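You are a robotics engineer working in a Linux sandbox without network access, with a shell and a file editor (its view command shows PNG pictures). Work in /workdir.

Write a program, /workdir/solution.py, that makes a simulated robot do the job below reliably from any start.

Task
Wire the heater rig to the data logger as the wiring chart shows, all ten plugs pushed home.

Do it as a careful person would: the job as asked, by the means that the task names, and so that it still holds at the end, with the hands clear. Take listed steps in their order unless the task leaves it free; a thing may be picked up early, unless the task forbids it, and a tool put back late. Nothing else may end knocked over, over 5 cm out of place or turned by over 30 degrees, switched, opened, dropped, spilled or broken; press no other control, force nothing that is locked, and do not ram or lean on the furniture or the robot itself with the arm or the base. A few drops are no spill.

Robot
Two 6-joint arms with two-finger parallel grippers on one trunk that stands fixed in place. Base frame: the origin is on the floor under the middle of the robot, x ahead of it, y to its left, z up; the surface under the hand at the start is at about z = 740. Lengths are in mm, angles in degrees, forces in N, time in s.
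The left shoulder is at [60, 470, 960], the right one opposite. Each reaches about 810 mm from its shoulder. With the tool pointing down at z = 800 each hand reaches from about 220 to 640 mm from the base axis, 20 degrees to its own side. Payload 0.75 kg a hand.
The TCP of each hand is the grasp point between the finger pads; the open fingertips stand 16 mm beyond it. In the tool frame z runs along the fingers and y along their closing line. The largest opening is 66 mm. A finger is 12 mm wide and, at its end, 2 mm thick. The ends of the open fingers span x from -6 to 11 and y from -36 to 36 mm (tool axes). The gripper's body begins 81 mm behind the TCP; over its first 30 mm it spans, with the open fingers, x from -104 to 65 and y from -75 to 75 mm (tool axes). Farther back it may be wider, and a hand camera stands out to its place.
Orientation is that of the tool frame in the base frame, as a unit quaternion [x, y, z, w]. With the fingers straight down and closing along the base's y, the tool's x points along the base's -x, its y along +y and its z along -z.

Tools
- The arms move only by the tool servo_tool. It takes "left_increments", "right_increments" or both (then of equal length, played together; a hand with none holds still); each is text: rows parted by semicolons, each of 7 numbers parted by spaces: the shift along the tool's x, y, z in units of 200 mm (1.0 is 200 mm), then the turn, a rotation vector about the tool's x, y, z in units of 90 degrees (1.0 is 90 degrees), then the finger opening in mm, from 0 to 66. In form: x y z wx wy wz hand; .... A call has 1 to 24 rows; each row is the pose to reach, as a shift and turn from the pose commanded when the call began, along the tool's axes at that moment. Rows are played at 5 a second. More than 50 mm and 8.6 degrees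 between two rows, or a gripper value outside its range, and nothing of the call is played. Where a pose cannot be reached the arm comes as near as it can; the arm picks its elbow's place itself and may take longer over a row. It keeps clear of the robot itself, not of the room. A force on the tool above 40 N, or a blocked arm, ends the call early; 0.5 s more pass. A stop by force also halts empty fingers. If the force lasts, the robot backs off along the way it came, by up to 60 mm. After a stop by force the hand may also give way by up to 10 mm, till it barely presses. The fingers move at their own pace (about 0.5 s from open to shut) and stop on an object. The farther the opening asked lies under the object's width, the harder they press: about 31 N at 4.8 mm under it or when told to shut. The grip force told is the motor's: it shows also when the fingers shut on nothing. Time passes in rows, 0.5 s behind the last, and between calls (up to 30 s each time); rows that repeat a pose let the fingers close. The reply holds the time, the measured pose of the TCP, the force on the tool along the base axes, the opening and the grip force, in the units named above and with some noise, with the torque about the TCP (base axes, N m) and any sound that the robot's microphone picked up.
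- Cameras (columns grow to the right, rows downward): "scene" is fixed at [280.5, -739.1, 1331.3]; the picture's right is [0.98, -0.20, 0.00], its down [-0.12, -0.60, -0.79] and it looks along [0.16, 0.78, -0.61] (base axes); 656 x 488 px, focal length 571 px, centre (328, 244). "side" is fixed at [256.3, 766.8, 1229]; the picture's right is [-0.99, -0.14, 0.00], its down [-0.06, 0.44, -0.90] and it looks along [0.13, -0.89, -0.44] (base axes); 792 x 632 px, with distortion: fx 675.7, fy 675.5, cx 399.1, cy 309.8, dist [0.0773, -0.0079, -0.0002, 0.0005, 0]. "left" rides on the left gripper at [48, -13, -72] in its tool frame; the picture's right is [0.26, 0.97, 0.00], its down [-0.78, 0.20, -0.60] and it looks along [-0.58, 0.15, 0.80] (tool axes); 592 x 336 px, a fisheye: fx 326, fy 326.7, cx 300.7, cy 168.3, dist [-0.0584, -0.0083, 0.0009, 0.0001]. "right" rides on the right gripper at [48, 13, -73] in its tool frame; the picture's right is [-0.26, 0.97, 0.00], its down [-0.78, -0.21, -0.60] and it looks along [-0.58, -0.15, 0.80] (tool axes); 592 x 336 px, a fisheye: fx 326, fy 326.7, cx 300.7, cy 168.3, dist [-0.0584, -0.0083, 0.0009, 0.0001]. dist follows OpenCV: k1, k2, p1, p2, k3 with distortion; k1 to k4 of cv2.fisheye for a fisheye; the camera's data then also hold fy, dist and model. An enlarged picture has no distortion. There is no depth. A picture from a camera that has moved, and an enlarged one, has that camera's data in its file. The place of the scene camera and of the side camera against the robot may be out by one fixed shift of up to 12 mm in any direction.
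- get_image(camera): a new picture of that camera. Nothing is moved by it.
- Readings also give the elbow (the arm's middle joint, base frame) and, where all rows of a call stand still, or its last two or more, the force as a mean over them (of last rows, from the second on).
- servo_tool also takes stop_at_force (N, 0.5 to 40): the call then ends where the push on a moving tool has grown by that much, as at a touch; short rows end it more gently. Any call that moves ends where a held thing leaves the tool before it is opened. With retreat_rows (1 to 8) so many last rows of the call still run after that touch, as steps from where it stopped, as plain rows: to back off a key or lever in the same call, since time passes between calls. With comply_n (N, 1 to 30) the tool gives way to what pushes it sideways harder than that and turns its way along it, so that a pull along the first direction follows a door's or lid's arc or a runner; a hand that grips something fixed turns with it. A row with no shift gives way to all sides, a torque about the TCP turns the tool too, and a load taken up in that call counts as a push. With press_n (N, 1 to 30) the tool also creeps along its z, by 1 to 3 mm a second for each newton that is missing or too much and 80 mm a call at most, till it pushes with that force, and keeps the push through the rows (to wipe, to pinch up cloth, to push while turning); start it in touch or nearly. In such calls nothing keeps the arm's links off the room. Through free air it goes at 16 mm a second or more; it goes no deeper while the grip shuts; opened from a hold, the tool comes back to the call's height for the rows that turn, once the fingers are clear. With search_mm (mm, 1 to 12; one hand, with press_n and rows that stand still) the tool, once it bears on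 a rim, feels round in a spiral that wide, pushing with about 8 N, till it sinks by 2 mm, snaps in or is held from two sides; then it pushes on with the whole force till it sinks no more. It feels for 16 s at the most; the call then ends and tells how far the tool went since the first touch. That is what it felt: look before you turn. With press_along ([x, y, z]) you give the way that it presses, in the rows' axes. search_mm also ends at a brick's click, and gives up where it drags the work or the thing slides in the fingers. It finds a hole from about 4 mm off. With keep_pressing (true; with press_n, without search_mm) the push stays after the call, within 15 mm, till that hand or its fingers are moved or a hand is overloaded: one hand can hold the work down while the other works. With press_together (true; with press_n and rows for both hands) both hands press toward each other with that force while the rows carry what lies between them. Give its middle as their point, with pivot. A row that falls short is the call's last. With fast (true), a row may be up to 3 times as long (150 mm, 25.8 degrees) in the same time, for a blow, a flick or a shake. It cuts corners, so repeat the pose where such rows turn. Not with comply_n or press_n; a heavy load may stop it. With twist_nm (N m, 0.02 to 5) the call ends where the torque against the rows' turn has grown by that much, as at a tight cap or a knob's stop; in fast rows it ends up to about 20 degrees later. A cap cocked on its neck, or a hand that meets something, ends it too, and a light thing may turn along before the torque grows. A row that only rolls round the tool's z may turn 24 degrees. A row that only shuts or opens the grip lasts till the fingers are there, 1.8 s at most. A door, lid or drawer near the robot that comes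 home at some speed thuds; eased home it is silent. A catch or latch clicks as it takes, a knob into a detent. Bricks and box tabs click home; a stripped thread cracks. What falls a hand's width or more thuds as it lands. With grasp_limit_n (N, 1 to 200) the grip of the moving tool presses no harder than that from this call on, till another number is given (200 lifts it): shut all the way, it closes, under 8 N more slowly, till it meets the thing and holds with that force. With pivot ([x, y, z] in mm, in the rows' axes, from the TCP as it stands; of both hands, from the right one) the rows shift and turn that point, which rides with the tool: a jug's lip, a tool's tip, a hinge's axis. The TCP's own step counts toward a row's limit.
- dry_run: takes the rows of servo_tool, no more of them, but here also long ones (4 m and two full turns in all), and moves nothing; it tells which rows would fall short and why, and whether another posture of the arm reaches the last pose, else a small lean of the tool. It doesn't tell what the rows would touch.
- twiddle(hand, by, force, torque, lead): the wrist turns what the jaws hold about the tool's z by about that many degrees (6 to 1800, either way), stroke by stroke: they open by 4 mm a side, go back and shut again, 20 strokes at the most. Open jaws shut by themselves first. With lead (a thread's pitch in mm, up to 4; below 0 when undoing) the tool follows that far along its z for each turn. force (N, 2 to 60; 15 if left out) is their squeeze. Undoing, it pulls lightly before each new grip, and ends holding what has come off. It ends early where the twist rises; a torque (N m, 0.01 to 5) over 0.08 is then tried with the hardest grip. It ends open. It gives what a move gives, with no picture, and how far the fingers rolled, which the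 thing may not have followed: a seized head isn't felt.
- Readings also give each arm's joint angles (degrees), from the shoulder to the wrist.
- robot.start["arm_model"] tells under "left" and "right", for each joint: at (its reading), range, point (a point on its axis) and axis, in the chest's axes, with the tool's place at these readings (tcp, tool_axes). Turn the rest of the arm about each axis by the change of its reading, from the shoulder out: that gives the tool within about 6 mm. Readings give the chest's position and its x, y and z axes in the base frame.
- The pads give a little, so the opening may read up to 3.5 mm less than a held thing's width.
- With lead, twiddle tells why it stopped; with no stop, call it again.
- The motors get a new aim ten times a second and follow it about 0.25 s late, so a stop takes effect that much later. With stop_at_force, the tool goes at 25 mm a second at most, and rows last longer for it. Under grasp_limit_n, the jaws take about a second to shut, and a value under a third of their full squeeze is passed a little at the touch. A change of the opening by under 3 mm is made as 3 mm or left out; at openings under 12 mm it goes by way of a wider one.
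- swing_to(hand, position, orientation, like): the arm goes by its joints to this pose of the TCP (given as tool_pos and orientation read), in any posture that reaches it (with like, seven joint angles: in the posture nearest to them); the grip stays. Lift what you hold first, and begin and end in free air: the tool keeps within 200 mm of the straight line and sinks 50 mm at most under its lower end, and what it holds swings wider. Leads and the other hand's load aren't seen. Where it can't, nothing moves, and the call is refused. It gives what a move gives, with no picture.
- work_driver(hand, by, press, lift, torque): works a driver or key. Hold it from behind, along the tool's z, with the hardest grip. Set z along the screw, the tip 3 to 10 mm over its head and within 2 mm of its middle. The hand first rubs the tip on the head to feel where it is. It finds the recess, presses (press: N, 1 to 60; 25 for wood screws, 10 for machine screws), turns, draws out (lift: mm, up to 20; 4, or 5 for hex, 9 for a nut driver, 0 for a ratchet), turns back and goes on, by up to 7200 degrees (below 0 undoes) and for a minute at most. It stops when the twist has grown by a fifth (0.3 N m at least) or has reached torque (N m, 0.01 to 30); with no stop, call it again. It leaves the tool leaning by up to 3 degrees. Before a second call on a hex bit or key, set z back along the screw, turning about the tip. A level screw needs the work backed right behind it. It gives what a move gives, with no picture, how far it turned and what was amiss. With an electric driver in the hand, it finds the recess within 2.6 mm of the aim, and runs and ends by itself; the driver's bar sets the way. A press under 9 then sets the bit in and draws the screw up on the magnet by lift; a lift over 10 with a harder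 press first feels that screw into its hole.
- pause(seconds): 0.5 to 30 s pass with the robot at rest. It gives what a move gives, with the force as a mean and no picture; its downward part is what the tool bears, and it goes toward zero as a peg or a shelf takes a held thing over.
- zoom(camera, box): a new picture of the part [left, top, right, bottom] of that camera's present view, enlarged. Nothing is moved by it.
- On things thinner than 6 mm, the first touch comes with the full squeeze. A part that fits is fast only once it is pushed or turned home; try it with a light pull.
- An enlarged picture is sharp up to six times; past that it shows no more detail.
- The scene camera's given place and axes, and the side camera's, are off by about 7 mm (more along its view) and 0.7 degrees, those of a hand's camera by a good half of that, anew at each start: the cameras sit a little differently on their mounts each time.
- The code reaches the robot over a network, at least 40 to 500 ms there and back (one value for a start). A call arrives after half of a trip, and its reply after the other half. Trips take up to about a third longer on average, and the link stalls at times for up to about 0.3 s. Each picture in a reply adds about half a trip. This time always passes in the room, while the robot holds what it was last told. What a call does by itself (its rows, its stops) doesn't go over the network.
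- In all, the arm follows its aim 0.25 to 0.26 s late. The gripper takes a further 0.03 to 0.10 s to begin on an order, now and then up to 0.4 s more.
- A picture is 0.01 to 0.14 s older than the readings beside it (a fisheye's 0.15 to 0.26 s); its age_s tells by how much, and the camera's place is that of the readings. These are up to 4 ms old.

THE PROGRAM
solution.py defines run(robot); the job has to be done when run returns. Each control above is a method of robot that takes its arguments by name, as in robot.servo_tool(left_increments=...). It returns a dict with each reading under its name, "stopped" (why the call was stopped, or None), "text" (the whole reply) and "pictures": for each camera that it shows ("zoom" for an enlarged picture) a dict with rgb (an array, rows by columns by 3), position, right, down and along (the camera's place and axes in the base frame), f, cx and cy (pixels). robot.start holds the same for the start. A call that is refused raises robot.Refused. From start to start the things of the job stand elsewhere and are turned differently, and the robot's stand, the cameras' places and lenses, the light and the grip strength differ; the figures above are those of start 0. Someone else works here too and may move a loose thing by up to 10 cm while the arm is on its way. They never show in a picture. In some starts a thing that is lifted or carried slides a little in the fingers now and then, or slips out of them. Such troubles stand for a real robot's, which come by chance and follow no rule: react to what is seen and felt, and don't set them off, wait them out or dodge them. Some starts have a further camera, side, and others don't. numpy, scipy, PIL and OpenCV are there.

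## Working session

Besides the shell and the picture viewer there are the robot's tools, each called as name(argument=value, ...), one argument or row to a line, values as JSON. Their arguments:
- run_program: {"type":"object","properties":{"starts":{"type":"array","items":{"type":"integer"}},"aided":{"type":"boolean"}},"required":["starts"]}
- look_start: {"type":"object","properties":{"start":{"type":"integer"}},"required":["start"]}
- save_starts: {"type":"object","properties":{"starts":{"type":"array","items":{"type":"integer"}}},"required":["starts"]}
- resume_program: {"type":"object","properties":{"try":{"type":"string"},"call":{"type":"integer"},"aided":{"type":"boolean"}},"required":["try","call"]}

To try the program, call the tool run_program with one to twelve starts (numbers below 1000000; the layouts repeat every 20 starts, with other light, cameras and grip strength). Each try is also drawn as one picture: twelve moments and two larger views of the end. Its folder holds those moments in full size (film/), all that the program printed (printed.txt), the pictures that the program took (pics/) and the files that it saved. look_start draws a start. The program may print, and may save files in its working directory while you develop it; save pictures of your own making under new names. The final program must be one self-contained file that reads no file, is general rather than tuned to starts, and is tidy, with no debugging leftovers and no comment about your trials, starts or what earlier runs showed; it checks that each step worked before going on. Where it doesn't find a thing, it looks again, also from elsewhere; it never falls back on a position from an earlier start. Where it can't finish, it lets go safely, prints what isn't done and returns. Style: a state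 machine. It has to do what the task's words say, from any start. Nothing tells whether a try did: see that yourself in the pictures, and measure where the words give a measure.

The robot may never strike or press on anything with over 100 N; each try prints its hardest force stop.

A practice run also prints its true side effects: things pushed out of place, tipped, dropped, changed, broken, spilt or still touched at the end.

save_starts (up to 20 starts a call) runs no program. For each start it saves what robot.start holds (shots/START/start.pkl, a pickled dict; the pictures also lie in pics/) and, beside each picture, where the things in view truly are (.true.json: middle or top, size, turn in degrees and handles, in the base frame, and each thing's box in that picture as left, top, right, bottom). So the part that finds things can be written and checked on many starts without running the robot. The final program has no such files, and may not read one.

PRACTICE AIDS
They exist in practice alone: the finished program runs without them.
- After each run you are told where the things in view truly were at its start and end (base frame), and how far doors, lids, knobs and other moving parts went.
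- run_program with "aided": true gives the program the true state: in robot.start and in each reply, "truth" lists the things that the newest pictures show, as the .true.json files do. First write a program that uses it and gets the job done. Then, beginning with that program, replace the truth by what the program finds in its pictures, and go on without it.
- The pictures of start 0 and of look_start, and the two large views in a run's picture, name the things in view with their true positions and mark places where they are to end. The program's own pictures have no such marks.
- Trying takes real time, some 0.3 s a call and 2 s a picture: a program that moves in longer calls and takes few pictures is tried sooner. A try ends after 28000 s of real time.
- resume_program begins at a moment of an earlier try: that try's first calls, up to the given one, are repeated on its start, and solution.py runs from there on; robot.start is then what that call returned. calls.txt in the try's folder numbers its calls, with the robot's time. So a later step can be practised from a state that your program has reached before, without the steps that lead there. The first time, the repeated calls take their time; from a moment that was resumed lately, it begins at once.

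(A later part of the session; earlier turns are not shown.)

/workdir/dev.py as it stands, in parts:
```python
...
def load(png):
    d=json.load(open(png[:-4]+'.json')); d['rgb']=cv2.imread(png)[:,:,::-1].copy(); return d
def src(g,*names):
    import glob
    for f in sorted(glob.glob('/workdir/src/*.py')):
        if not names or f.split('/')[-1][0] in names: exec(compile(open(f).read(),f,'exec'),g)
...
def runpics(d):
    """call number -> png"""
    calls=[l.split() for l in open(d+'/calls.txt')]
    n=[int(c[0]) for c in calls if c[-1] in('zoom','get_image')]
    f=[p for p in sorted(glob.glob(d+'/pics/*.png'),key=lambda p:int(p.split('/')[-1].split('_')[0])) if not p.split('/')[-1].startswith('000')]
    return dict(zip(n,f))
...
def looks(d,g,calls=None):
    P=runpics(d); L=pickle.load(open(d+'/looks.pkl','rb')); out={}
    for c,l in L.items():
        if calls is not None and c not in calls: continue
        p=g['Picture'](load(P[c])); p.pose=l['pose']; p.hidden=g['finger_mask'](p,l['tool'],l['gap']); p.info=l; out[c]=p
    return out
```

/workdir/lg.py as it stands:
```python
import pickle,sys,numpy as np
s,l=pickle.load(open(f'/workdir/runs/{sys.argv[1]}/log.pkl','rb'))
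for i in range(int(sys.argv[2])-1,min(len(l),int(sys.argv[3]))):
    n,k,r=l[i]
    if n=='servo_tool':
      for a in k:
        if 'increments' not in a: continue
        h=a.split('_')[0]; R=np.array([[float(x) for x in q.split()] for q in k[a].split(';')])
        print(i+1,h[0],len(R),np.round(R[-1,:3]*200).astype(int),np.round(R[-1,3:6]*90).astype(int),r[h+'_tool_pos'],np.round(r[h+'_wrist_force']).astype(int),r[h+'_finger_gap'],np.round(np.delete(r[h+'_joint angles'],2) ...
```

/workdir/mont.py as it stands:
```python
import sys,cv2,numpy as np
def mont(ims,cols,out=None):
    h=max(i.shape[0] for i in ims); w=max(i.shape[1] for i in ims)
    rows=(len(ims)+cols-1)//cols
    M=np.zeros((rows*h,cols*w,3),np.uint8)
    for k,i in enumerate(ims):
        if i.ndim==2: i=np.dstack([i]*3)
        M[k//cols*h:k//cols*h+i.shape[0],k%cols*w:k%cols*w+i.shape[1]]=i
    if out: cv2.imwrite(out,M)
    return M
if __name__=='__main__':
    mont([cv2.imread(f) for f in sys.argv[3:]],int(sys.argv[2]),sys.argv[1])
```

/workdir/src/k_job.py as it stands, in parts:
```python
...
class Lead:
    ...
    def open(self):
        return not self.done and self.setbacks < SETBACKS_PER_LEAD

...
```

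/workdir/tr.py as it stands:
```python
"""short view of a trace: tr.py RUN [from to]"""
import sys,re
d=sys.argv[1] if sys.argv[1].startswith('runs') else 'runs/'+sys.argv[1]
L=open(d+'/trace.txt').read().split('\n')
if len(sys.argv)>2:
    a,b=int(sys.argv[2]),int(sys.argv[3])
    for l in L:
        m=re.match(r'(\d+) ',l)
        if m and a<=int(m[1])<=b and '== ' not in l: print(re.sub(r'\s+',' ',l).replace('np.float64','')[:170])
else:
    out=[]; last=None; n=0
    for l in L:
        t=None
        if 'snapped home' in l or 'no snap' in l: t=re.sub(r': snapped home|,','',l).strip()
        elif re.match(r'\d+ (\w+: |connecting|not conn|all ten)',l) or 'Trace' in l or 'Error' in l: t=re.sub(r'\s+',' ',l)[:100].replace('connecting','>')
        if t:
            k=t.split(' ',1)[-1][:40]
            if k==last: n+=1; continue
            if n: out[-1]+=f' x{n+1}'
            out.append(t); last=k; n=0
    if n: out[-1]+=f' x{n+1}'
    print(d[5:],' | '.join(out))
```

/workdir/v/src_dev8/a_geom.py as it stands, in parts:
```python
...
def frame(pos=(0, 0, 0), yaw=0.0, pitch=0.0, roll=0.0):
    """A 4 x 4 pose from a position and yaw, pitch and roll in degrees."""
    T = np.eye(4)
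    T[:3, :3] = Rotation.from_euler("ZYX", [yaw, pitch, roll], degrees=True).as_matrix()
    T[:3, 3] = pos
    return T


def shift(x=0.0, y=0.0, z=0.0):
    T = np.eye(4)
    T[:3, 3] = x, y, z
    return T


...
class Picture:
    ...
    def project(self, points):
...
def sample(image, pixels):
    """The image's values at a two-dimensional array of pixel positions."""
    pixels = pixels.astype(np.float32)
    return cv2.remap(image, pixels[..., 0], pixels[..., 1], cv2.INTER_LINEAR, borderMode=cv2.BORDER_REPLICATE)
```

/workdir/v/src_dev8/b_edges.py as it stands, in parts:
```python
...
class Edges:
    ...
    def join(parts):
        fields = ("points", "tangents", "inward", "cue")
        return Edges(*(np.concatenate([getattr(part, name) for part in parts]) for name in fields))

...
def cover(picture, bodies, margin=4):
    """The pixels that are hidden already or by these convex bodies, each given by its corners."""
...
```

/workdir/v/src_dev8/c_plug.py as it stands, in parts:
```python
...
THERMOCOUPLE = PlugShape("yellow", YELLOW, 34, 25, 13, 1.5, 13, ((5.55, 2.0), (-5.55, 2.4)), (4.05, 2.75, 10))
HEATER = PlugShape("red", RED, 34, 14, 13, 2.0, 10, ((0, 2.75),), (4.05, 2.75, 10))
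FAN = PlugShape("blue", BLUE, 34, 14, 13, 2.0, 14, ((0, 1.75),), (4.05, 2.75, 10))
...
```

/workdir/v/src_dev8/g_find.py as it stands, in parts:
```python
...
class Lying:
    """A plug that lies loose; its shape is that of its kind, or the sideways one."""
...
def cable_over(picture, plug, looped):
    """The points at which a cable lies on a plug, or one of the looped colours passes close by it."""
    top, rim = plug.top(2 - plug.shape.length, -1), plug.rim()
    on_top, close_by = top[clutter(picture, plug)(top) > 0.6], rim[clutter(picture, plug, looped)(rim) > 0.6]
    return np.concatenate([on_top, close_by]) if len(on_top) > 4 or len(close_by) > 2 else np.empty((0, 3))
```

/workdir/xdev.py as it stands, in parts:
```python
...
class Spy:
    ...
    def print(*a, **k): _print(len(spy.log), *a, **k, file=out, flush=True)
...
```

```bash
cd /workdir; cat dev.py | head -70; python tr.py 023_start120 207 330; python tr.py 023_start109 202 300 | cut -c1-130
```

```text
import json,glob,pickle,cv2,numpy as np
from scipy.spatial.transform import Rotation as Rot
from scipy.optimize import least_squares
from mont import mont
np.set_printoptions(precision=2,suppress=True,linewidth=170)
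def load(png):
    d=json.load(open(png[:-4]+'.json')); d['rgb']=cv2.imread(png)[:,:,::-1].copy(); return d
def src(g,*names):
    import glob
    for f in sorted(glob.glob('/workdir/src/*.py')):
        if not names or f.split('/')[-1][0] in names: exec(compile(open(f).read(),f,'exec'),g)
def tool(r,h):
    T=np.eye(4); T[:3,:3]=Rot.from_quat(r[h+'_orientation']).as_matrix(); T[:3,3]=r[h+'_tool_pos']; return T
def draw(p,sets,k=1,crop=None):
    im=cv2.resize(np.clip(p.rgb[:,:,::-1],0,255).astype(np.uint8),None,fx=k,fy=k,interpolation=cv2.INTER_CUBIC)
    allp=[]
    for P,c in sets:
        U=(p.project(P)+.5)*k-.5 if np.shape(P)[-1]==3 else (P+.5)*k-.5
        allp.append(U.reshape(-1,2))
        for u in U.reshape(-1,2):
            if abs(u).max()<1e4: cv2.circle(im,(int(u[0]*16),int(u[1]*16)),10,c,-1,cv2.LINE_AA,4)
    if crop:
        m=np.concatenate(allp); m=(m.min(0)+m.max(0))/2; im=cv2.getRectSubPix(im,(crop,crop),(float(round(m[0]))-.5,float(round(m[1]))-.5))
    return im
def truth(s):
    T={}
    for f in glob.glob(f'/workdir/shots/{s}/pics/*.true.json')+glob.glob(f'/workdir/shots/{s}/*.true.json'):
        d=json.load(open(f)); d=d if isinstance(d,list) else d.get('things',d)
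        for t in d: T[json.dumps({k:v for k,v in t.items() if k!='box'})]=t
    return list(T.values())
def pic(l,g):
    return g['Picture'](dict(rgb=l['rgb'],position=l['pose'][:3,3],right=l['pose'][:3,0],down=l['pose'][:3,1],along=l['pose'][:3,2],f=l['f'][0],cx=l['c'][0]+.5,cy=l['c'][1]+.5))
def runpics(d):
    """call number -> png"""
    calls=[l.split() for l in open(d+'/calls.txt')]
    n=[int(c[0]) for c in calls if c[-1] in('zoom','get_image')]
    f=[p for p in sorted(glob.glob(d+'/pics/*.png'),key=lambda p:int(p.split('/')[-1].split('_')[0])) if not p.split('/')[-1].startswith('000')]
    return dict(zip(n,f))
def show(d,calls,cols,out,size=420):
    P=runpics(d); ims=[]
    for c in calls:
        if c in P:
            im=cv2.imread(P[c]); k=size/max(im.shape[:2]); im=cv2.resize(im,None,fx=k,fy=k,interpolation=cv2.INTER_AREA)
            cv2.putText(im,str(c),(4,18),0,.6,(0,0,255),2); ims.append(im)
    mont(ims,cols,out)
def looks(d,g,calls=None):
    P=runpics(d); L=pickle.load(open(d+'/looks.pkl','rb')); out={}
    for c,l in L.items():
        if calls is not None and c not in calls: continue
        p=g['Picture'](load(P[c])); p.pose=l['pose']; p.hidden=g['finger_mask'](p,l['tool'],l['gap']); p.info=l; out[c]=p
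    return out
207 loose [('y', 375, 277, 747, 93, 1.45), ('y', 356, 163, 747, 91, 1.44), ('y', 311, 239, 748, 90, 1.44)]
207 loose [('y', 311, -258, 749, -90, 1.44), ('y', 325, -332, 746, -96, 1.4), ('y', 407, -218, 748, -86, 1.37)]
207 connecting FIN to CH 3
209 brush [ 420.3 -215.4 755.5] [0.7 0.7 0. ] -25 34 34 0 45
213 swept [0.1 3.5 1.4] [-5.7 -4.5 1.2]
216 grip 1.7 [21, 25, 0, 0, 5.5, 4.6, True, False] roll 0 [ 407.6 -218. 747.7] [-85.5 -0.6 -2. ]
219 near 0.71 [ 0.2 0.5 -0.6 1.4 0.9 -0.5]
222 down -1.1 [-0.9 1.8 -1.1] [-3.9 -4.8 3.1]
230 moves 35 9 [35, 1, 1]
233 grip 0.0 [21, 25, 0, 0, 5.5, 1.4, True, False] roll 0 [378.4 239.4 747.2] [93.4 0.3 1.5]
236 near 0.99 [-0.7 0.6 -1. -1.3 -0.2 0. ]
238 down -0.2 [-0.3 -0.6 -0.2] [ 0.4 -0.6 1.6]
245 CH 3 [-26.5 -18.6 4. ] 0.9 121 [ -6.5 -19.1 3.6]
245 insert: something holds back the plug for CH 3
248 ! stopped in row 5 (right hand): the arm was blocked (hand on something outside); the commanded pose is now the measured one
248 carry: stopped in row 5 (right hand): the arm was blocked (hand on something outside); the commanded pose is now the measured one
257 brush [ 416.4 -189. 761.1] [0.7 0.7 0. ] -18 28 28 0 45
262 swept [-0.7 1.8 1. ] [-5.7 -4.8 0.5]
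265 grip 1.0 [21, 25, -11, 0, 5.5, 4.6, True, False] roll 0 [ 420.7 -209.5 753.7] [144.1 8. -20.5]
269 near 0.82 [-1.2 -0.7 -0.6 -0.3 0.6 -0. ]
272 down -0.7 [ 0.2 -2.1 -0.7] [-3.7 -2.1 1.7]
275 slid [ -1. -0.1 0.1 -12. -0.1 -0.3]
280 CH 3 [-31.4 1.9 6.5] 0.68 145 [-5.2 -1.9 1.6]
282 CH 3 [-15.8 0.2 -0.6] 0.65 113 [-6.4 -4.1 2.6]
284 CH 3 [-12.7 -0.2 -3.3] 0.66 105 [-11.5 -5. 3. ]
286 wide 0.58 0.42
286 CH 3 [-7.5 -3.4 -5.9] 0.58 100 [-15. -7.7 1.2]
288 wide 0.58 0.42
288 CH 3 [-6.6 -2.8 -5.3] 0.58 87 [-10.4 -5.8 -3.6]
290 wide 0.54 0.42
290 CH 3 [-2.7 -1.4 1.9] 0.54 81 [-8. -3.7 -3.1]
293 wide 0.29 0.42
293 slid [ -4.4 3.7 -18.1 3.7 35.6 6.3]
293 CH 3 [ -4. 9.2 -22. ] 0.42 97 [-23.4 -9. 1.6]
297 wide 0.39 0.45
297 CH 3 [-16.4 -0.5 -3.4] 0.39 107 [-2.8 -3.2 3. ]
299 wide 0.36 0.45
299 CH 3 [-8.8 0.1 0.7] 0.36 107 [-1.5 -1. -4.5]
301 wide 0.38 0.46
301 CH 3 [-4.1 0.6 -0.7] 0.38 102 [-4.4 -1.9 3.1]
304 wide 0.21 0.45
304 slid [-0.5 1. -4.9 0.1 8.9 1.5]
304 CH 3 [ 5.5 -1.6 -5.4] 0.45 108 [-7.8 -2.8 0.9]
308 wide 0.28 0.34
308 insert: the plug for CH 3 is not seen in the fingers
315 wide 0.15 0.43
315 slid [-1.7 0.6 -3.2 -2.5 4. -0.7]
315 CH 3 [-32.3 2.5 0.5] 0.43 180 [-3.7 -3. 3.7]
317 wide 0.12 0.21
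317 insert: the plug for CH 3 is not seen in the fingers
328 brush [ 460.6 -167.2 759.5] [0.7 0.7 0. ] -26 36 36 0 45
202 loose [('y', 345, 279, 748, 89, 1.43), ('y', 288, 253, 747, 88, 1.42), ('y', 322, 132, 747, 88, 1.41)]
202 loose [('y', 271, -245, 749, -92, 1.42), ('y', 312, -365, 745, -91, 1.42), ('y', 343, -218, 749, -89, 1.37)]
202 connecting FIN to CH 3
204 brush [ 347.6 -221.9 755.2] [0.7 0.7 0. ] -26 46 46 0 45
207 swept [0. 0.2 0.7] [-4.4 -4.7 1.5]
210 grip 1.5 [21, 25, 0, 0, 5.5, 4.6, True, False] roll 0 [ 343.4 -217. 748.2] [-87.5 1.4 -1.2]
213 near 0.85 [-0.1 0.5 -1.1 0.8 -1.4 -0.1]
215 down -0.7 [-1.1 1.4 -0.7] [ 0.2 -0.1 3.3]
223 moves 32 11 [32, 0, 0]
226 grip 0.0 [21, 25, 0, 0, 5.5, 1.4, True, False] roll 0 [345.6 241.6 747.9] [88.4 1.1 1.2]
229 near 0.99 [-0.1 -0.6 -0.6 -0.7 -0.9 0.3]
231 down 0.0 [-0.4 0.1 0. ] [-3. 3.7 2.2]
238 slid [ 0.7 -1. 1.5 -0. -5. -0.5]
238 CH 3 [-28. -10.6 6. ] 0.83 172 [ -5.9 -11.9 4. ]
238 insert: something holds back the plug for CH 3
243 CH 3 [-27.5 -5.3 8.7] 0.77 157 [ -3.5 -19.8 3.7]
245 CH 3 [-14.9 -5. 0.3] 0.82 135 [-11. -27.2 6.6]
247 CH 3 [-9. -3.8 -1.5] 0.85 117 [-12.8 -28.3 6.7]
249 CH 3 [-6.1 -1.6 -1.2] 0.72 120 [-12.3 -27.4 8. ]
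251 CH 3 [-2.8 1.2 0.3] 0.69 106 [-11.3 -29.3 6.5]
254 wide 0.33 0.52
254 slid [ -1.9 0.5 12.1 0.9 -39.4 0.8]
254 CH 3 [ 1.1 1.6 21.1] 0.52 36 [-21.5 -25.1 6.9]
265 brush [ 417.5 -220.7 763.3] [0.7 0.7 0. ] -19 45 45 0 45
269 ! stopped in row 10 (right hand): the force on the tool changed by as much as was asked; the commanded pose now lies on the ro
269 brush: stopped in row 10 (right hand): the force on the tool changed by as much as was asked; the commanded pose now lies on t
276 grip 0.1 [21, 25, 6, 0, 5.5, 1.4, True, False] roll 0 [ 392.5 -200.9 750.2] [-25.1 -0.6 10.6]
279 near 0.89 [ 1.1 0.6 0.9 0.2 -3.5 0.3]
282 down 1.1 [ 0.4 -0.1 1.1] [-3.9 -4. 2.7]
285 slid [ 0.9 0.3 1. 4. -0.3 0.6]
289 CH 3 [-28.8 0.3 5.9] 0.97 140 [-2.5 -2.6 3.4]
291 CH 3 [-14.6 -0.2 -0.6] 0.81 130 [-4.3 -3.3 1.6]
293 CH 3 [-8.4 0.6 -0.1] 0.7 117 [-4.7 -5. 2. ]
295 CH 3 [-4.2 -0.3 0.2] 0.66 103 [-3.4 -3.2 2.8]
298 CH 3 [ 6.5 -0.4 -0.6] 0.75 77 [-10.7 -3.2 0.3]
300 CH 3 [ 9.2 -0.3 -0.6] 0.65 79 [-8.9 6.7 -3.2]
```

```bash
cd /workdir; cat > t55.py <<'E'
import sys; from dev import *
ims=[]
def add(d,calls,size=330):
    P=runpics('runs/'+d); 
    for c in calls:
        c=min(P,key=lambda k:abs(k-c))
        im=cv2.imread(P[c]); k=size/max(im.shape[:2]); im=cv2.resize(im,None,fx=k,fy=k,interpolation=cv2.INTER_AREA)
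        cv2.putText(im,d[-3:]+':'+str(c),(4,18),0,.6,(0,0,255),2); ims.append(im)
a=sys.argv[2:]
for d,c in zip(a[::2],a[1::2]): add(d,[int(v) for v in c.split(',')])
mont(ims,int(sys.argv[1]),'v/a.png')
E
python tr.py 023_start140 206 252 | cut -c1-120; python t55.py 5 023_start120 209,216,219,225,245 023_start109 204,210,213,218,238 023_start140 208,215,218,224,244
```

```text
206 loose [('y', 355, 164, 747, 91, 1.44), ('y', 373, 278, 748, 94, 1.44), ('y', 310, 240, 747, 90, 1.41)]
206 loose [('y', 312, -259, 749, -89, 1.42), ('y', 326, -333, 747, -96, 1.39), ('y', 408, -219, 748, -85, 1.31)]
206 connecting FIN to CH 3
208 brush [ 420.2 -214.6 755.9] [0.7 0.7 0. ] -26 34 34 0 45
212 swept [2.2 2.3 2.5] [-5.9 -5.2 1.6]
215 grip 1.6 [21, 25, 0, 0, 5.5, 4.6, True, False] roll 0 [ 408.2 -217.7 747.9] [-85.7 1.8 -1.4]
218 near 0.74 [-0.2 0.3 -0.5 1. -1.6 -0.2]
221 down -1.7 [-1. 0.4 0. ] [-2.7 -5.1 3.7]
229 moves 33 9 [34, 0, 0]
232 grip 0.0 [21, 25, 0, 0, 5.5, 1.4, True, False] roll 0 [375.9 243.5 747.3] [93.3 0.7 1.7]
235 near 0.99 [-0.4 -1.6 -0.2 -1.7 -0.8 -0. ]
237 down 0.0 [-0.4 0.8 0. ] [-4.8 3.4 1.6]
244 CH 3 [-27.7 -16.8 5.4] 0.89 143 [ -4.4 -16.6 4.7]
244 insert: something holds back the plug for CH 3
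249 CH 3 [-29.2 -11.3 7.6] 0.89 160 [ -3.1 -27.3 3.8]
249 insert: something holds back the plug for CH 3
251 ! stopped in row 3 (right hand): the arm was blocked (hand on something outside); the commanded pose is now the meas
251 regrip: stopped in row 3 (right hand): the arm was blocked (hand on something outside); the commanded pose is now th
```

View /workdir/v/a.png

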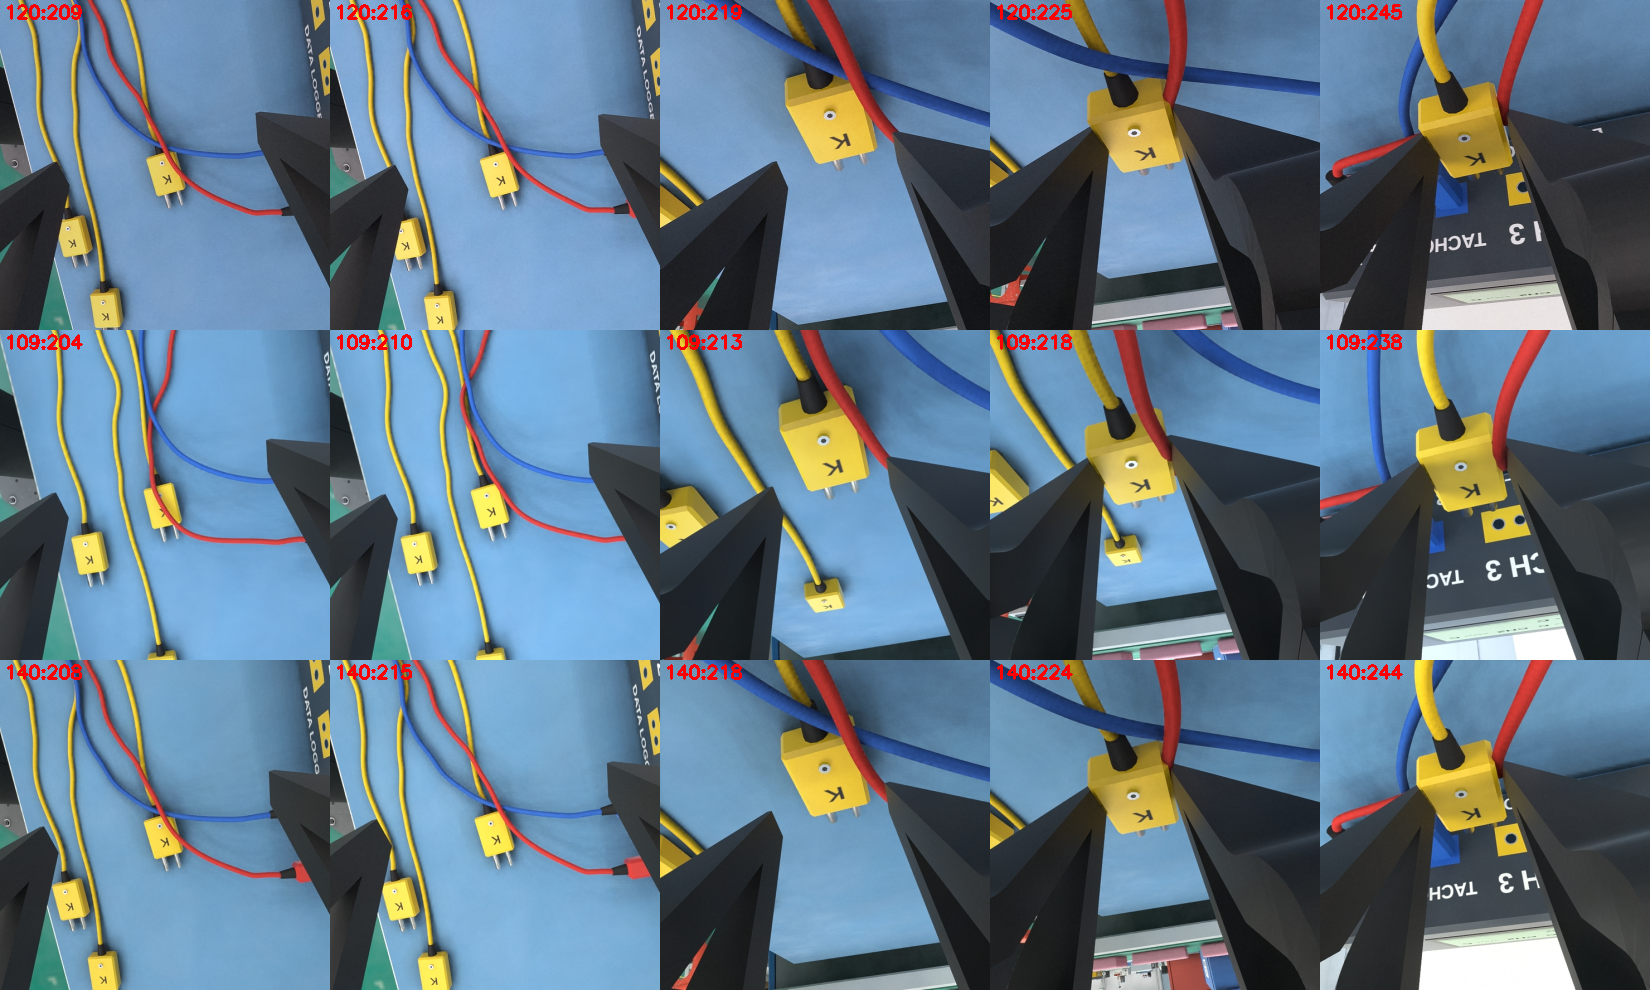

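```bash
cd /workdir; cat t51.py; grep -c " brush \[" runs/02[0-3]_*/trace.txt | grep -v ":0" | tr '\n' ' '
```

```text
# brushes: the look before and the look after
import dev,sys,pickle,re,glob
from dev import *
src(globals())
ims=[]
for d in sorted(glob.glob('runs/'+sys.argv[1]+'_*')):
    if len(sys.argv)>2 and d.split('start')[1] in sys.argv[2:]: continue
    T=open(d+'/trace.txt').read(); L=pickle.load(open(d+'/looks.pkl','rb'))
    for m in re.finditer(r'^(\d+) brush \[(.*?)\] \[(.*?)\] (-?\d+) (-?\d+) (-?\d+) (\d+) (\d+)\n(\d+) (.*)',T,re.M):
        c=int(m[1]); mid=np.array(m[2].split(),float); way=np.array(m[3].split(),float)
        for k in (max(q for q in L if q<=c),min(q for q in L if q>c)):
            p=looks(d,globals(),[k])[k]
            x,y=np.meshgrid(mid[0]+np.arange(70,-70,-.75),mid[1]+np.arange(70,-70,-.75),indexing='ij')
            im=sample(p.rgb,p.project(np.stack([x,y,0*x+750],-1)))[:,:,::-1].clip(0,255).astype(np.uint8).copy()
            if k<=c:
                a,b=(way*int(m[i]) for i in (4,5)); cv2.arrowedLine(im,*[(int(93-e[1]/.75),int(93-e[0]/.75)) for e in (a,b)],(255,255,255),1)
                cv2.putText(im,f'{d.split("start")[1]}:{c}',(2,14),0,.5,(255,255,255),1); print(d[-3:],c,m[10][:70])
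            ims.append(im)
print(len(ims)//2); mont(ims,10,'v/a.png')
runs/020_start102/trace.txt:3 runs/020_start106/trace.txt:2 runs/020_start81/trace.txt:5 runs/020_start84/trace.txt:1 runs/020_start87/trace.txt:1 runs/020_start89/trace.txt:1 runs/020_start94/trace.txt:1 runs/020_start97/trace.txt:1 runs/022_start100/trace.txt:1 runs/022_start101/trace.txt:4 runs/022_start108/trace.txt:1 runs/022_start110/trace.txt:4 runs/022_start111/trace.txt:1 runs/022_start116/trace.txt:1 runs/022_start119/trace.txt:1 runs/023_start104/trace.txt:2 runs/023_start107/trace.txt:1 runs/023_start109/trace.txt:2 runs/023_start114/trace.txt:1 runs/023_start120/trace.txt:6 runs/023_start121/trace.txt:2 runs/023_start140/trace.txt:2 runs/023_start141/trace.txt:2 
```

```bash
cd /workdir; cat > t56.py <<'E'
# the look before each grip of a plug that has a cable at its rim or on top
import dev,sys,pickle,re,glob
from dev import *
src(globals())
ims=[]
KIND={'24 V':HEATER,'HEATER':HEATER,'FAN':FAN,'TACHO':FAN}
for d in sorted(sum((glob.glob('runs/'+a+'_*') for a in sys.argv[1:]),[])):
    T=open(d+'/trace.txt').read(); L=pickle.load(open(d+'/looks.pkl','rb'))
    for m in re.finditer(r'^(\d+) == fetch \d+ \d+ (.*)\n(\d+) grip (\S+) \[(.*?)\] roll 0 \[(.*?)\] \[(.*?)\]',T,re.M):
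        c=int(m[3]); mid=np.array(m[6].split(),float); ang=np.array(m[7].split(),float)
        k=max(q for q in L if q<=c); 
        if L[k]['end']!=m[2]: continue
        p=looks(d,globals(),[k])[k]; kind=KIND.get(m[2],THERMOCOUPLE)
        plug=Lying(kind,kind,frame(mid,*ang)@shift(17))
        looped={KIND.get(e[0],THERMOCOUPLE).cue for e in L[k]['ends'] if e[1]}
        p.hidden=cover(p,[],2)
        cov=cable_over(p,plug,looped)
        if not len(cov): continue
        x,y=np.meshgrid(mid[0]+np.arange(70,-70,-.6),mid[1]+np.arange(70,-70,-.6),indexing='ij')
        im=sample(p.rgb,p.project(np.stack([x,y,0*x+750],-1)))[:,:,::-1].clip(0,255).astype(np.uint8).copy()
        cv2.putText(im,f'{d.split("start")[1]}:{c} n{len(cov)}',(2,14),0,.5,(255,255,255),1); print(d[-3:],c,m[2],len(cov),m[4],m[5])
        ims.append(im)
mont(ims,6,'v/a.png')
E
export OMP_NUM_THREADS=1 OPENBLAS_NUM_THREADS=1; python t56.py 020 022 023
```

```text
102 268 TACHO 48 2.1 21, 25, 0, 0, 3.5, 4.6, True, False
106 253 CH 3 50 1.6 21, 25, 0, 0, 5.5, 4.6, True, False
t81 155 CH 2 38 1.7 21, 25, 0, 0, 5.5, 4.6, True, False
t87 207 CH 3 30 2.7 21, 25, 0, 0, 5.5, 4.6, True, False
t89 202 CH 3 6 1.5 11, 25, 0, 0, 3.5, 1.4, True, False
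t94 237 CH 3 49 1.7 21, 25, 0, 0, 5.5, 4.6, True, False
t95 363 FIN 7 1.9 11, 25, 6, 0, 3.5, 1.4, True, False
t97 782 HEATER 9 0.3 21, 25, -6, 0, 5.5, 1.4, True, False
100 206 CH 3 15 1.6 21, 25, 0, 0, 5.5, 4.6, True, False
101 147 CH 3 36 1.7 21, 25, 0, 0, 5.5, 4.6, True, False
101 219 CH 3 19 0.0 21, 25, 0, 0, 5.5, 1.4, True, False
110 209 CH 3 7 1.9 21, 25, 0, 0, 5.5, 4.6, True, False
110 299 BASE 22 1.5 26, 25, 0, 0, 3.5, 1.4, True, False
111 211 CH 3 49 2.2 11, 25, 0, 0, 5.5, 4.6, True, False
111 227 CH 3 33 2.7 21, 25, 0, 0, 5.5, 4.6, True, False
116 130 CH 3 48 2.6 21, 18, 0, 0, 5.5, 4.6, True, False
119 141 CH 2 9 1.7 21, 25, 0, 0, 5.5, 4.6, True, False
107 221 CH 3 29 1.9 21, 25, 0, 0, 5.5, 4.6, True, False
109 210 CH 3 14 1.5 21, 25, 0, 0, 5.5, 4.6, True, False
109 276 CH 3 4 0.1 21, 25, 6, 0, 5.5, 1.4, True, False
114 242 CH 3 16 1.2 21, 25, 0, 0, 5.5, 4.6, True, False
120 216 CH 3 12 1.7 21, 25, 0, 0, 5.5, 4.6, True, False
120 265 CH 3 18 1.0 21, 25, -11, 0, 5.5, 4.6, True, False
120 349 CH 3 24 1.6 26, 11, 0, 0, 5.5, 4.6, True, False
120 446 CH 3 9 0.7 21, 25, 0, 0, 5.5, 4.6, True, False
121 154 CH 3 33 1.7 21, 25, 0, 0, 5.5, 4.6, True, False
121 226 HEATER 15 1.4 26, 11, -6, 0, 3.5, 1.4, True, False
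140 215 CH 3 18 1.6 21, 25, 0, 0, 5.5, 4.6, True, False
140 266 CH 3 13 0.1 21, 25, 11, 0, 5.5, 1.4, True, False
141 154 CH 3 39 1.7 21, 25, 0, 0, 5.5, 4.6, True, False
141 225 HEATER 47 2.2 21, 11, 0, 0, 5.5, 4.6, True, False
```

View /workdir/v/a.png

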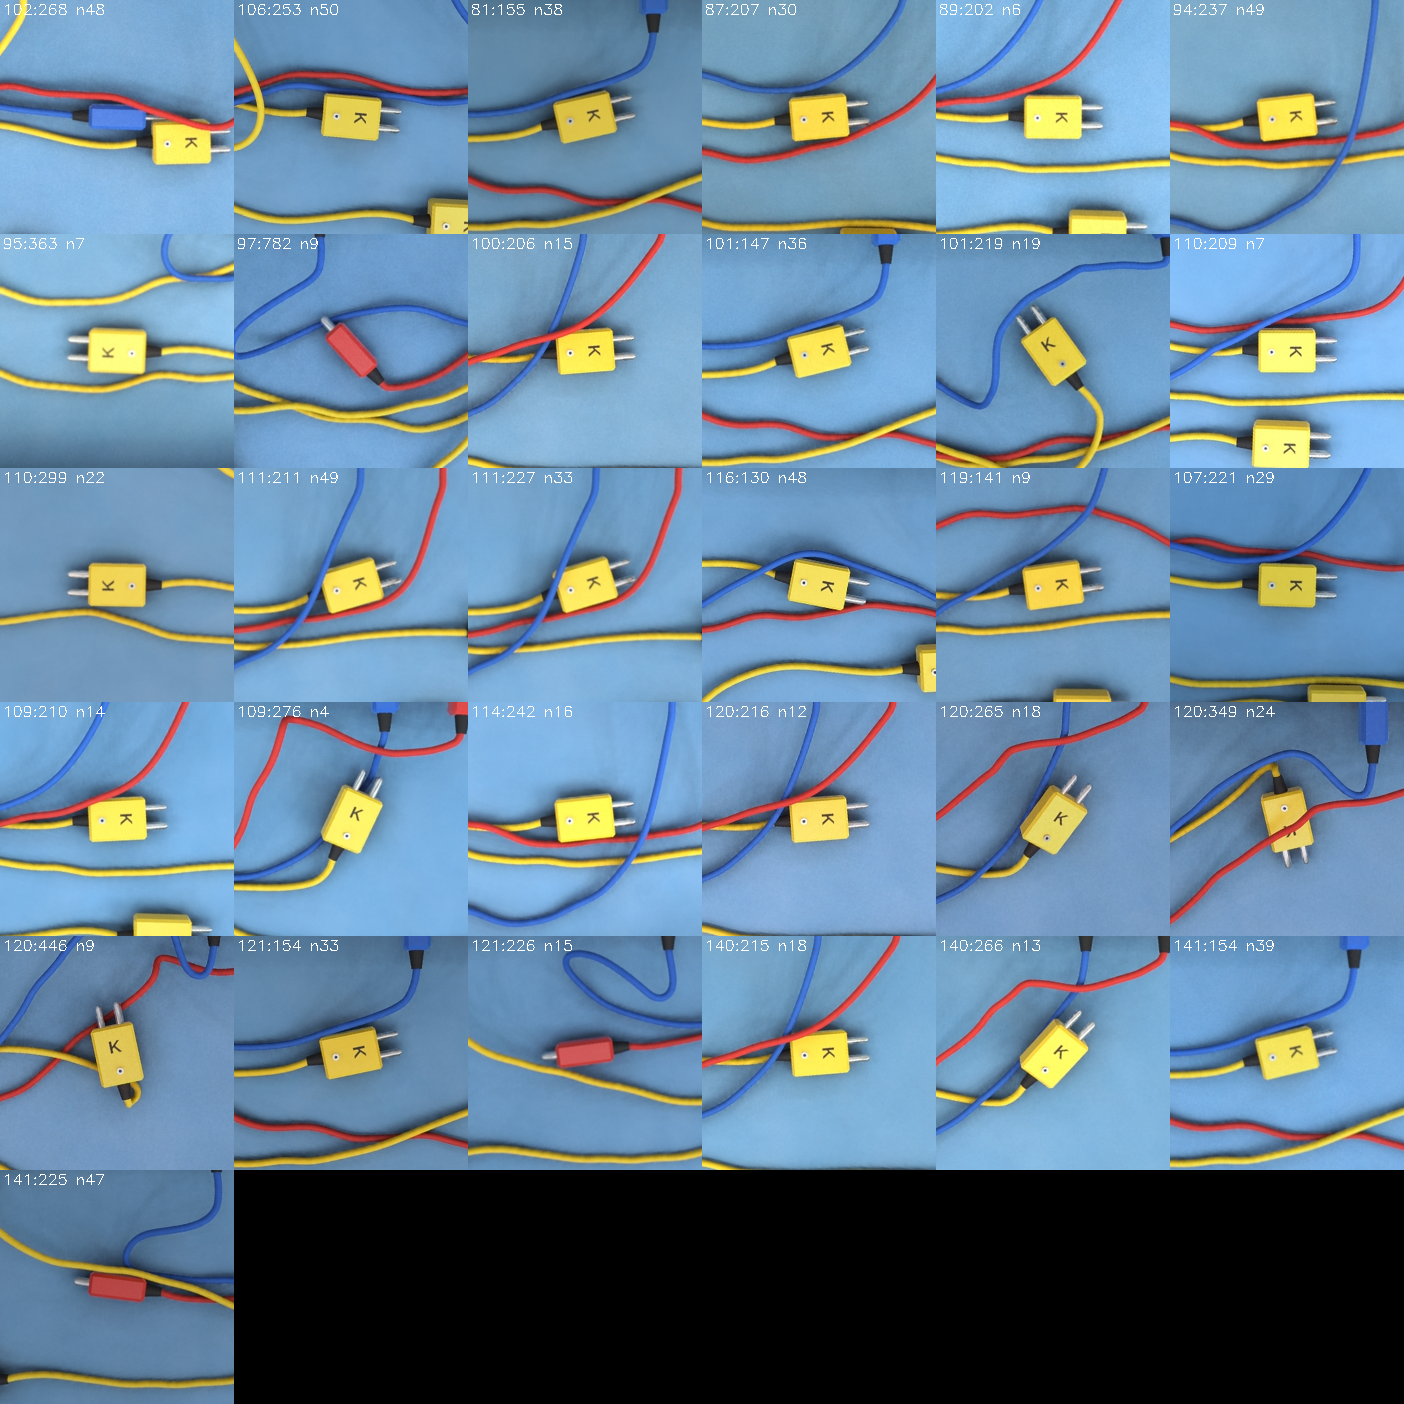

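```bash
cd /workdir; cat > t57.py <<'E'
import dev,sys,pickle,re,glob
from dev import *
src(globals())
C='020_start102:268 020_start106:253 020_start81:155 020_start87:207 020_start89:202 020_start94:237 022_start100:206 022_start101:147 022_start101:219 022_start110:209 022_start111:227 022_start116:130 022_start119:141 023_start107:221 023_start109:210 023_start114:242 023_start120:216 023_start120:265 023_start120:349 023_start121:154 023_start121:226 023_start140:215 023_start141:154 023_start141:225'
ims=[]
for s in C.split():
    d,c=s.split(':'); d='runs/'+d; c=int(c); T=open(d+'/trace.txt').read(); L=pickle.load(open(d+'/looks.pkl','rb'))
    dn=min(int(m[1]) for m in re.finditer(r'^(\d+) down',T,re.M) if int(m[1])>c)
    k=min(q for q in L if q>dn); p=looks(d,globals(),[k])[k]
    im=cv2.resize(p.rgb[:,:,::-1].astype(np.uint8),(280,280),interpolation=cv2.INTER_AREA)
    cv2.putText(im,f'{d.split("start")[1]}:{k} {L[k]["gap"]}',(2,14),0,.5,(255,255,255),1); ims.append(im)
mont(ims,6,'v/a.png')
E
export OMP_NUM_THREADS=1 OPENBLAS_NUM_THREADS=1; python t57.py
```

```text
(no output)
```

View /workdir/v/a.png

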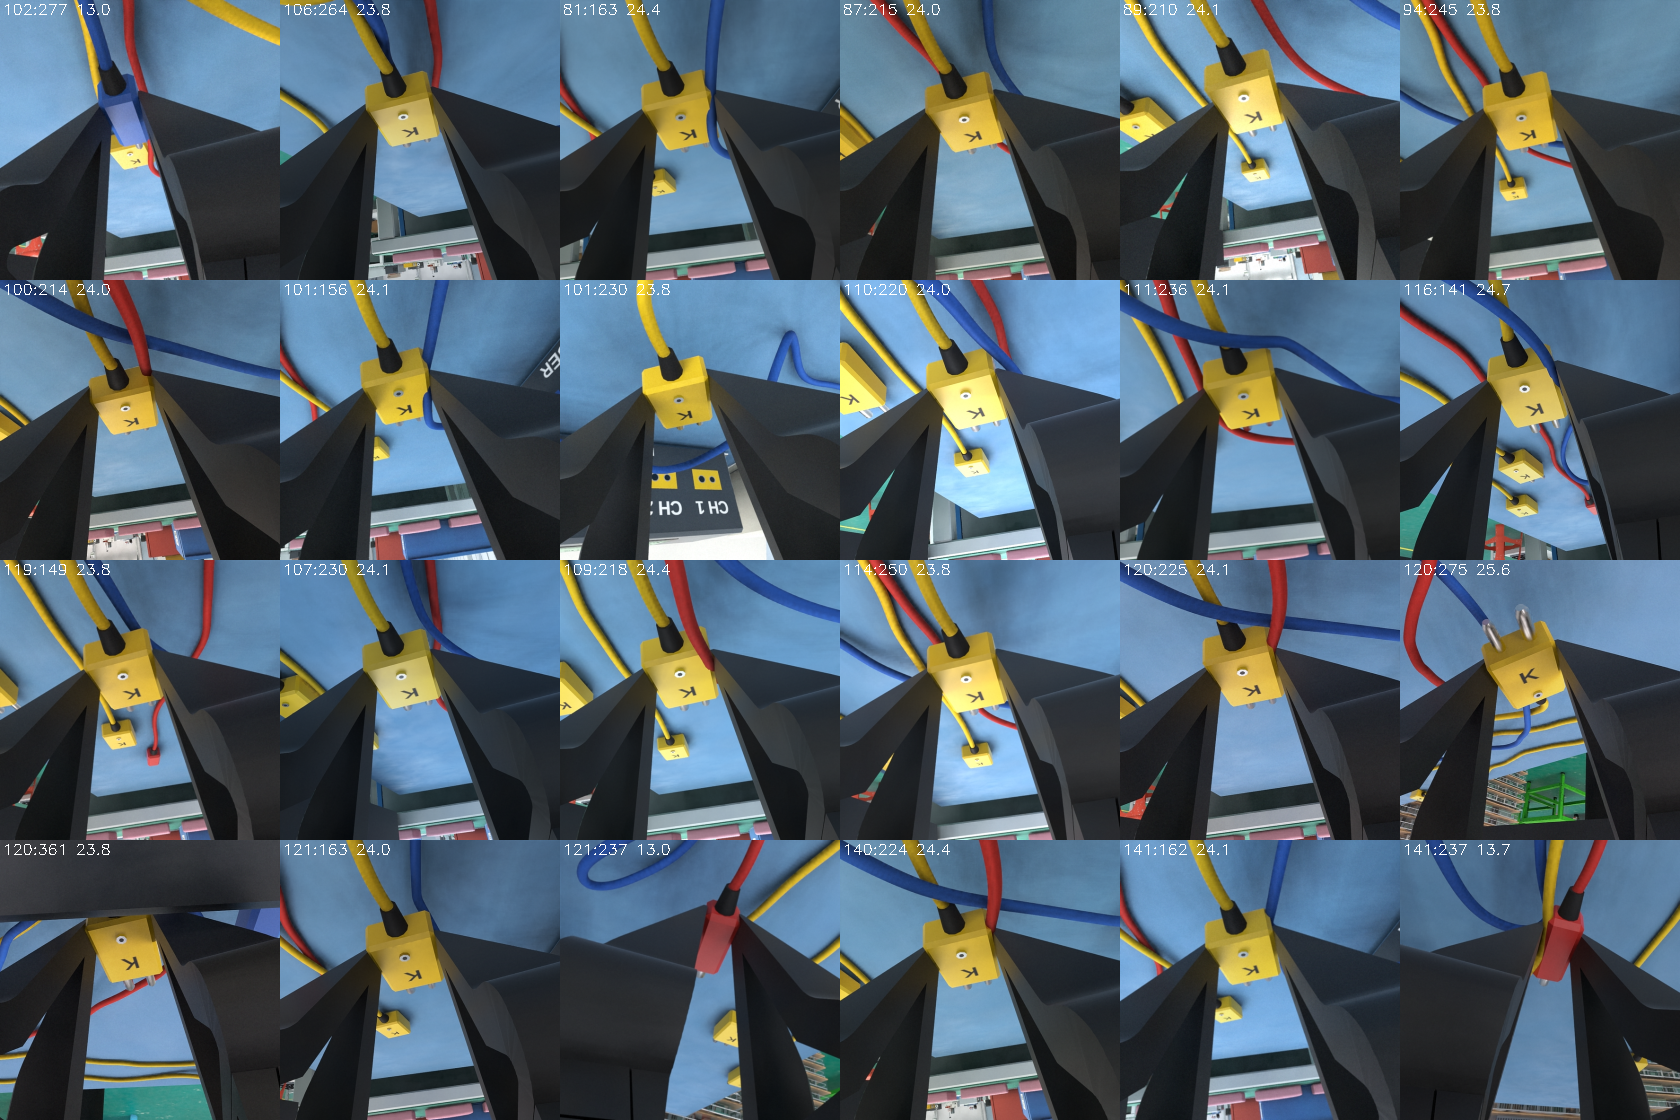

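```bash
cd /workdir; cat > t58.py <<'E'
import re,glob,numpy as np,collections
G=collections.defaultdict(list)
for d in sorted(glob.glob('runs/023_*')+glob.glob('runs/022_*')+glob.glob('runs/020_*')):
    T=open(d+'/trace.txt').read(); T=T[T.rfind('== inspect'):]
    for m in re.finditer(r'^(\d+) (.+) gap (\S+) (\S+) (\d+) (\S+)',T,re.M):
        G[d[5:8],m[2]].append((float(m[3]),float(m[4])))
for k in sorted(G,key=lambda k:(k[1],k[0])): print(*k,' '.join(f'{g:.1f}'+('?' if s<.46 else '') for g,s in sorted(G[k])))
E
python t58.py
```

```text
020 24 V -0.2 0.1 0.1 0.1 0.1 0.1 0.2 0.2 0.4 1.3 1.4
022 24 V -0.1 -0.1 -0.0 0.0 0.1 0.1 0.2 0.6 0.8 1.0 1.2 1.4
023 24 V -0.2 -0.1 0.1 0.3 0.3 0.3 0.3 0.4 0.4 1.3 1.3 1.4
020 AIR 0.4 0.4 0.5 0.5 0.6 0.6 0.6 0.6 0.7 0.7 1.2 1.4
022 AIR 0.4 0.4 0.4 0.4 0.5 0.5 0.5 0.5 1.1 1.3 1.3 1.8
023 AIR 0.3 0.3 0.3 0.3 0.4 0.4 0.4 0.4 0.4 0.4 0.4 0.5
020 BASE -0.1 0.0 0.2 0.2 0.2 0.2 0.2 0.3 0.3 0.5 1.3 1.3
022 BASE 0.0 0.1 0.1 0.1 0.2 0.3 0.3 0.3 0.5 0.7 1.3 1.4
023 BASE -0.2 -0.0 0.1 0.1 0.1 0.1 0.1 0.1 0.1 0.1 0.2 0.3
020 CH 1 0.1 0.1 0.3 0.4 0.5 0.7 0.9 1.0 1.1 1.1 1.2 1.2
022 CH 1 0.1 0.1 0.1 0.1 0.4 0.7 0.8 0.8 0.8 1.1 2.0 2.2
023 CH 1 -0.6 -0.1 -0.1 -0.0 0.0 -0.0 0.0 -0.0 0.2 0.3 0.5 0.7
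020 CH 2 0.2 0.2 0.3 0.3 0.3 0.3 0.4 0.5 0.6 1.6 1.8 1.9
022 CH 2 0.2 0.3 0.3 0.4 0.4 0.4 0.4 0.4 0.4 0.5 0.5 1.1
023 CH 2 0.2 0.2 0.3 0.3 0.3 0.3 0.3 0.3 0.4 0.4 0.5 2.2
020 CH 3 0.3 0.3 0.4 0.4 0.6 0.6 0.6 0.8 1.0 1.1 1.2 1.4
022 CH 3 0.2 0.3 0.3 0.3 0.4 0.4 0.4 0.5 0.6 0.7 0.8 1.8
023 CH 3 0.3 0.3 0.3 0.3 0.4 0.4 0.4 0.4 0.5 0.5 0.6 0.8
020 FAN 0.2 0.2 0.2 0.3 0.3 0.3 0.5 0.6 0.8 0.8 0.9 1.0
022 FAN 0.5 0.6 0.6 0.7 0.8 0.8 0.8 0.9 1.1 2.1 2.1 2.2
023 FAN 0.2 0.3 0.5 0.7 0.7 0.7 0.7 0.7 0.7 0.7 0.8 0.9
020 FIN 0.4 0.4 0.5 0.5 0.5 0.6 0.6 0.6 0.7 0.7 0.9 1.6
022 FIN 0.4 0.4 0.4 0.5 0.5 0.5 0.6 0.6 0.7 0.8 1.2 1.7
023 FIN 0.4 0.4 0.5 0.5 0.5 0.5 0.5 0.5 0.5 0.5 0.5 0.9
020 HEATER 0.0 0.3 0.3 0.4 0.4 0.5 0.5 0.6 0.6 0.9 1.0
022 HEATER 0.3 0.3 0.3 0.4 0.5 0.5 0.5 0.6 0.7 0.8 0.8 1.5
023 HEATER 0.2 0.2 0.2 0.3 0.3 0.3 0.4 0.5 0.5 0.6 0.6 0.6
020 TACHO 0.3 0.3 0.3 0.3 0.4 0.5 0.6 1.1 1.4 1.4 1.5 1.5
022 TACHO 0.3 0.3 0.3 0.4 0.5 0.5 0.5 0.7 0.8? 0.8 0.8 1.4 1.5
023 TACHO 0.2 0.3 0.3 0.4 0.4 0.4 0.5 0.5 0.5 0.7 0.7 0.9
```

```bash
cd /workdir; python tr.py 023_start197 400 424; python tr.py 023_start141 215 275 | cut -c1-130;  python lg.py 023_start197 414 421; python lg.py 023_start141 253 262
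```

```text
404 slid [-0.1 -0. 0.8 0.1 -3.1 -0.1]
404 CH 2 [-32.5 -0.2 6.2] 0.99 120 [-4.5 -4.9 1.9]
406 CH 2 [-14.3 0.8 0.2] 0.93 88 [-5.3 -3.6 1.4]
408 CH 2 [-7.5 0. -1.2] 0.81 76 [-6.7 -4.5 1.7]
410 CH 2 [-4.5 0.7 0.4] 0.8 73 [-6.3 -5.8 1.8]
413 CH 2 [ 3.9 -0.2 -0.1] 0.84 65 [-10.5 -2.5 0.3]
415 CH 2 [ 7.2 -0.2 -0.3] 0.84 76 [-17.8 -2.5 -2. ]
417 CH 2 [ 8.6 -0.1 -0.2] 0.76 75 [-6. -5.6 0.1]
419 wide 0.32 0.66
419 slid [ -3. -0.2 6.4 1.5 -41.7 0.9]
419 CH 2 [ 7.9 -0.4 17.1] 0.66 62 [-5.6 -5.4 1.7]
419 push: the right hand cannot reach [ 522. -127. 795.]
215 loose [('y', 328, 129, 747, 91, 1.43), ('y', 269, 217, 745, 91, 1.41), ('r', 385, 36, 748, 83, 1.13)]
215 loose [('y', 382, -361, 747, -74, 1.39), ('y', 276, -280, 746, -88, 1.34), ('r', 312, -451, 746, -98, 1.29)]
215 connecting HEATER to 24 V
217 brush [393.3 35.5 753.3] [ 0.7 -0.7 0. ] -37 33 33 0 45
222 swept [ 1.3 -1.8 1.5] [-8.7 10.6 2.5]
225 grip 2.2 [21, 11, 0, 0, 5.5, 4.6, True, False] roll 0 [384.1 35.6 746.7] [82.8 0.2 -0.2]
228 near 0.69 [ 1.6 1.1 -2.6 4.1 -2.1 -0.5]
230 near 0.79 [-0.5 0.2 0.3 -1.4 0.8 0.1]
234 down -2.3 [-1.1 0. -1. ] [0.7 0.2 4.3]
241 grip 0.1 [21, 25, 0, 0, 5.5, 1.4, True, False] roll 0 [ 312.9 -451.6 744.8] [-98.4 -1. -3.7]
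244 near 0.8 [ 0.9 0.1 -0.6 0.9 0.4 -0.3]
246 down 0.3 [0.8 1.1 0.3] [-0.8 1. 5.4]
253 HEATER [-27.9 6.1 7.4] 0.85 0 [-8.8 14.7 0.4]
255 HEATER [-11.5 -2.4 2.3] 0.69 37 [-7.8 13. 1.1]
257 wide 0.22 0.54
257 slid [ 12.8 -1.4 2. -2. -18.9 -2.2]
257 HEATER [ 1.5 -8.8 7.3] 0.54 42 [-11.5 14.5 1. ]
257 insert: something holds back the plug for HEATER
259 recover: the left hand cannot reach [431. 26. 797.]
263 HEATER [-31.1 1. 7.5] 0.75 28 [-6.9 5.5 1.4]
271 grip 0.0 [21, 25, 0, 0, 5.5, 1.4, True, False] roll 0 [401.5 45.6 746.3] [38.3 0. 2.4]
274 near 0.73 [-0.6 -0.7 -0.1 -2.6 -0.1 -0.4]
414 r 5 [-19  -9   1] [ 0 -1  1] [507.9, -130.3, 789.5] [-18  -2  -2] 23.8 [ 41  44  78 -18  43  62] 
416 r 9 [35 20  0] [ 0  2 -3] [509.4, -129.9, 789.9] [-6 -6  0] 23.8 [ 41  44  78 -18  43  61] 
418 r 11 [-1  1  0] [0 0 0] [514.7, -129.9, 791.5] [-6 -5  2] 23.8 [ 41  44  77 -18  43  62] 
421 r 4 [-3  1  0] [0 0 1] [515.9, -129.9, 791.6] [-6 -6  2] 32.6 [ 41  44  76 -18  44  62] 
254 l 4 [-11  -5  10] [1 0 1] [448.5, 24.9, 790.7] [-8 13  1] 14.8 [ 52  56  52 -10  66  53] 
256 l 3 [-3  2  3] [ 0  1 -1] [448.7, 22.1, 790.0] [-12  14   1] 14.1 [ 52  57  50 -10  67  53] 
259 l 5 [  9  -9 -14] [ 1 -1  0] [436.1, 10.7, 792.5] [  8 -10  -3] 12.9 [ 54  56  52 -10  66  53] 
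261 l 8 [ 21  19 -32] [16 19 -3] [404.5, 25.5, 820.3] [ 7 -7 -2] 12.9 [46 47 64 19 64 36] 
261 r 8 [-5  0 -8] [-1 -1  1] [414.8, -380.3, 810.3] [ 4  2 -3] 12.7 [ 19  12 133 -36  16  54] 
262 l 5 [-20  18  22] [-1  0 -2] [421.4, 34.2, 803.8] [-7  6  1] 12.9 [45 50 61 18 65 36] 
```

```bash
cd /workdir; python t55.py 4 023_start197 415,417,419,527 023_start141 253,255,257,263;  grep -h -B1 -A1 " slid" runs/02[023]_*/trace.txt | grep -A2 wide | grep -v "^--" | cut -c1-90 | awk '/slid/' | wc -l
```

```text
14
```

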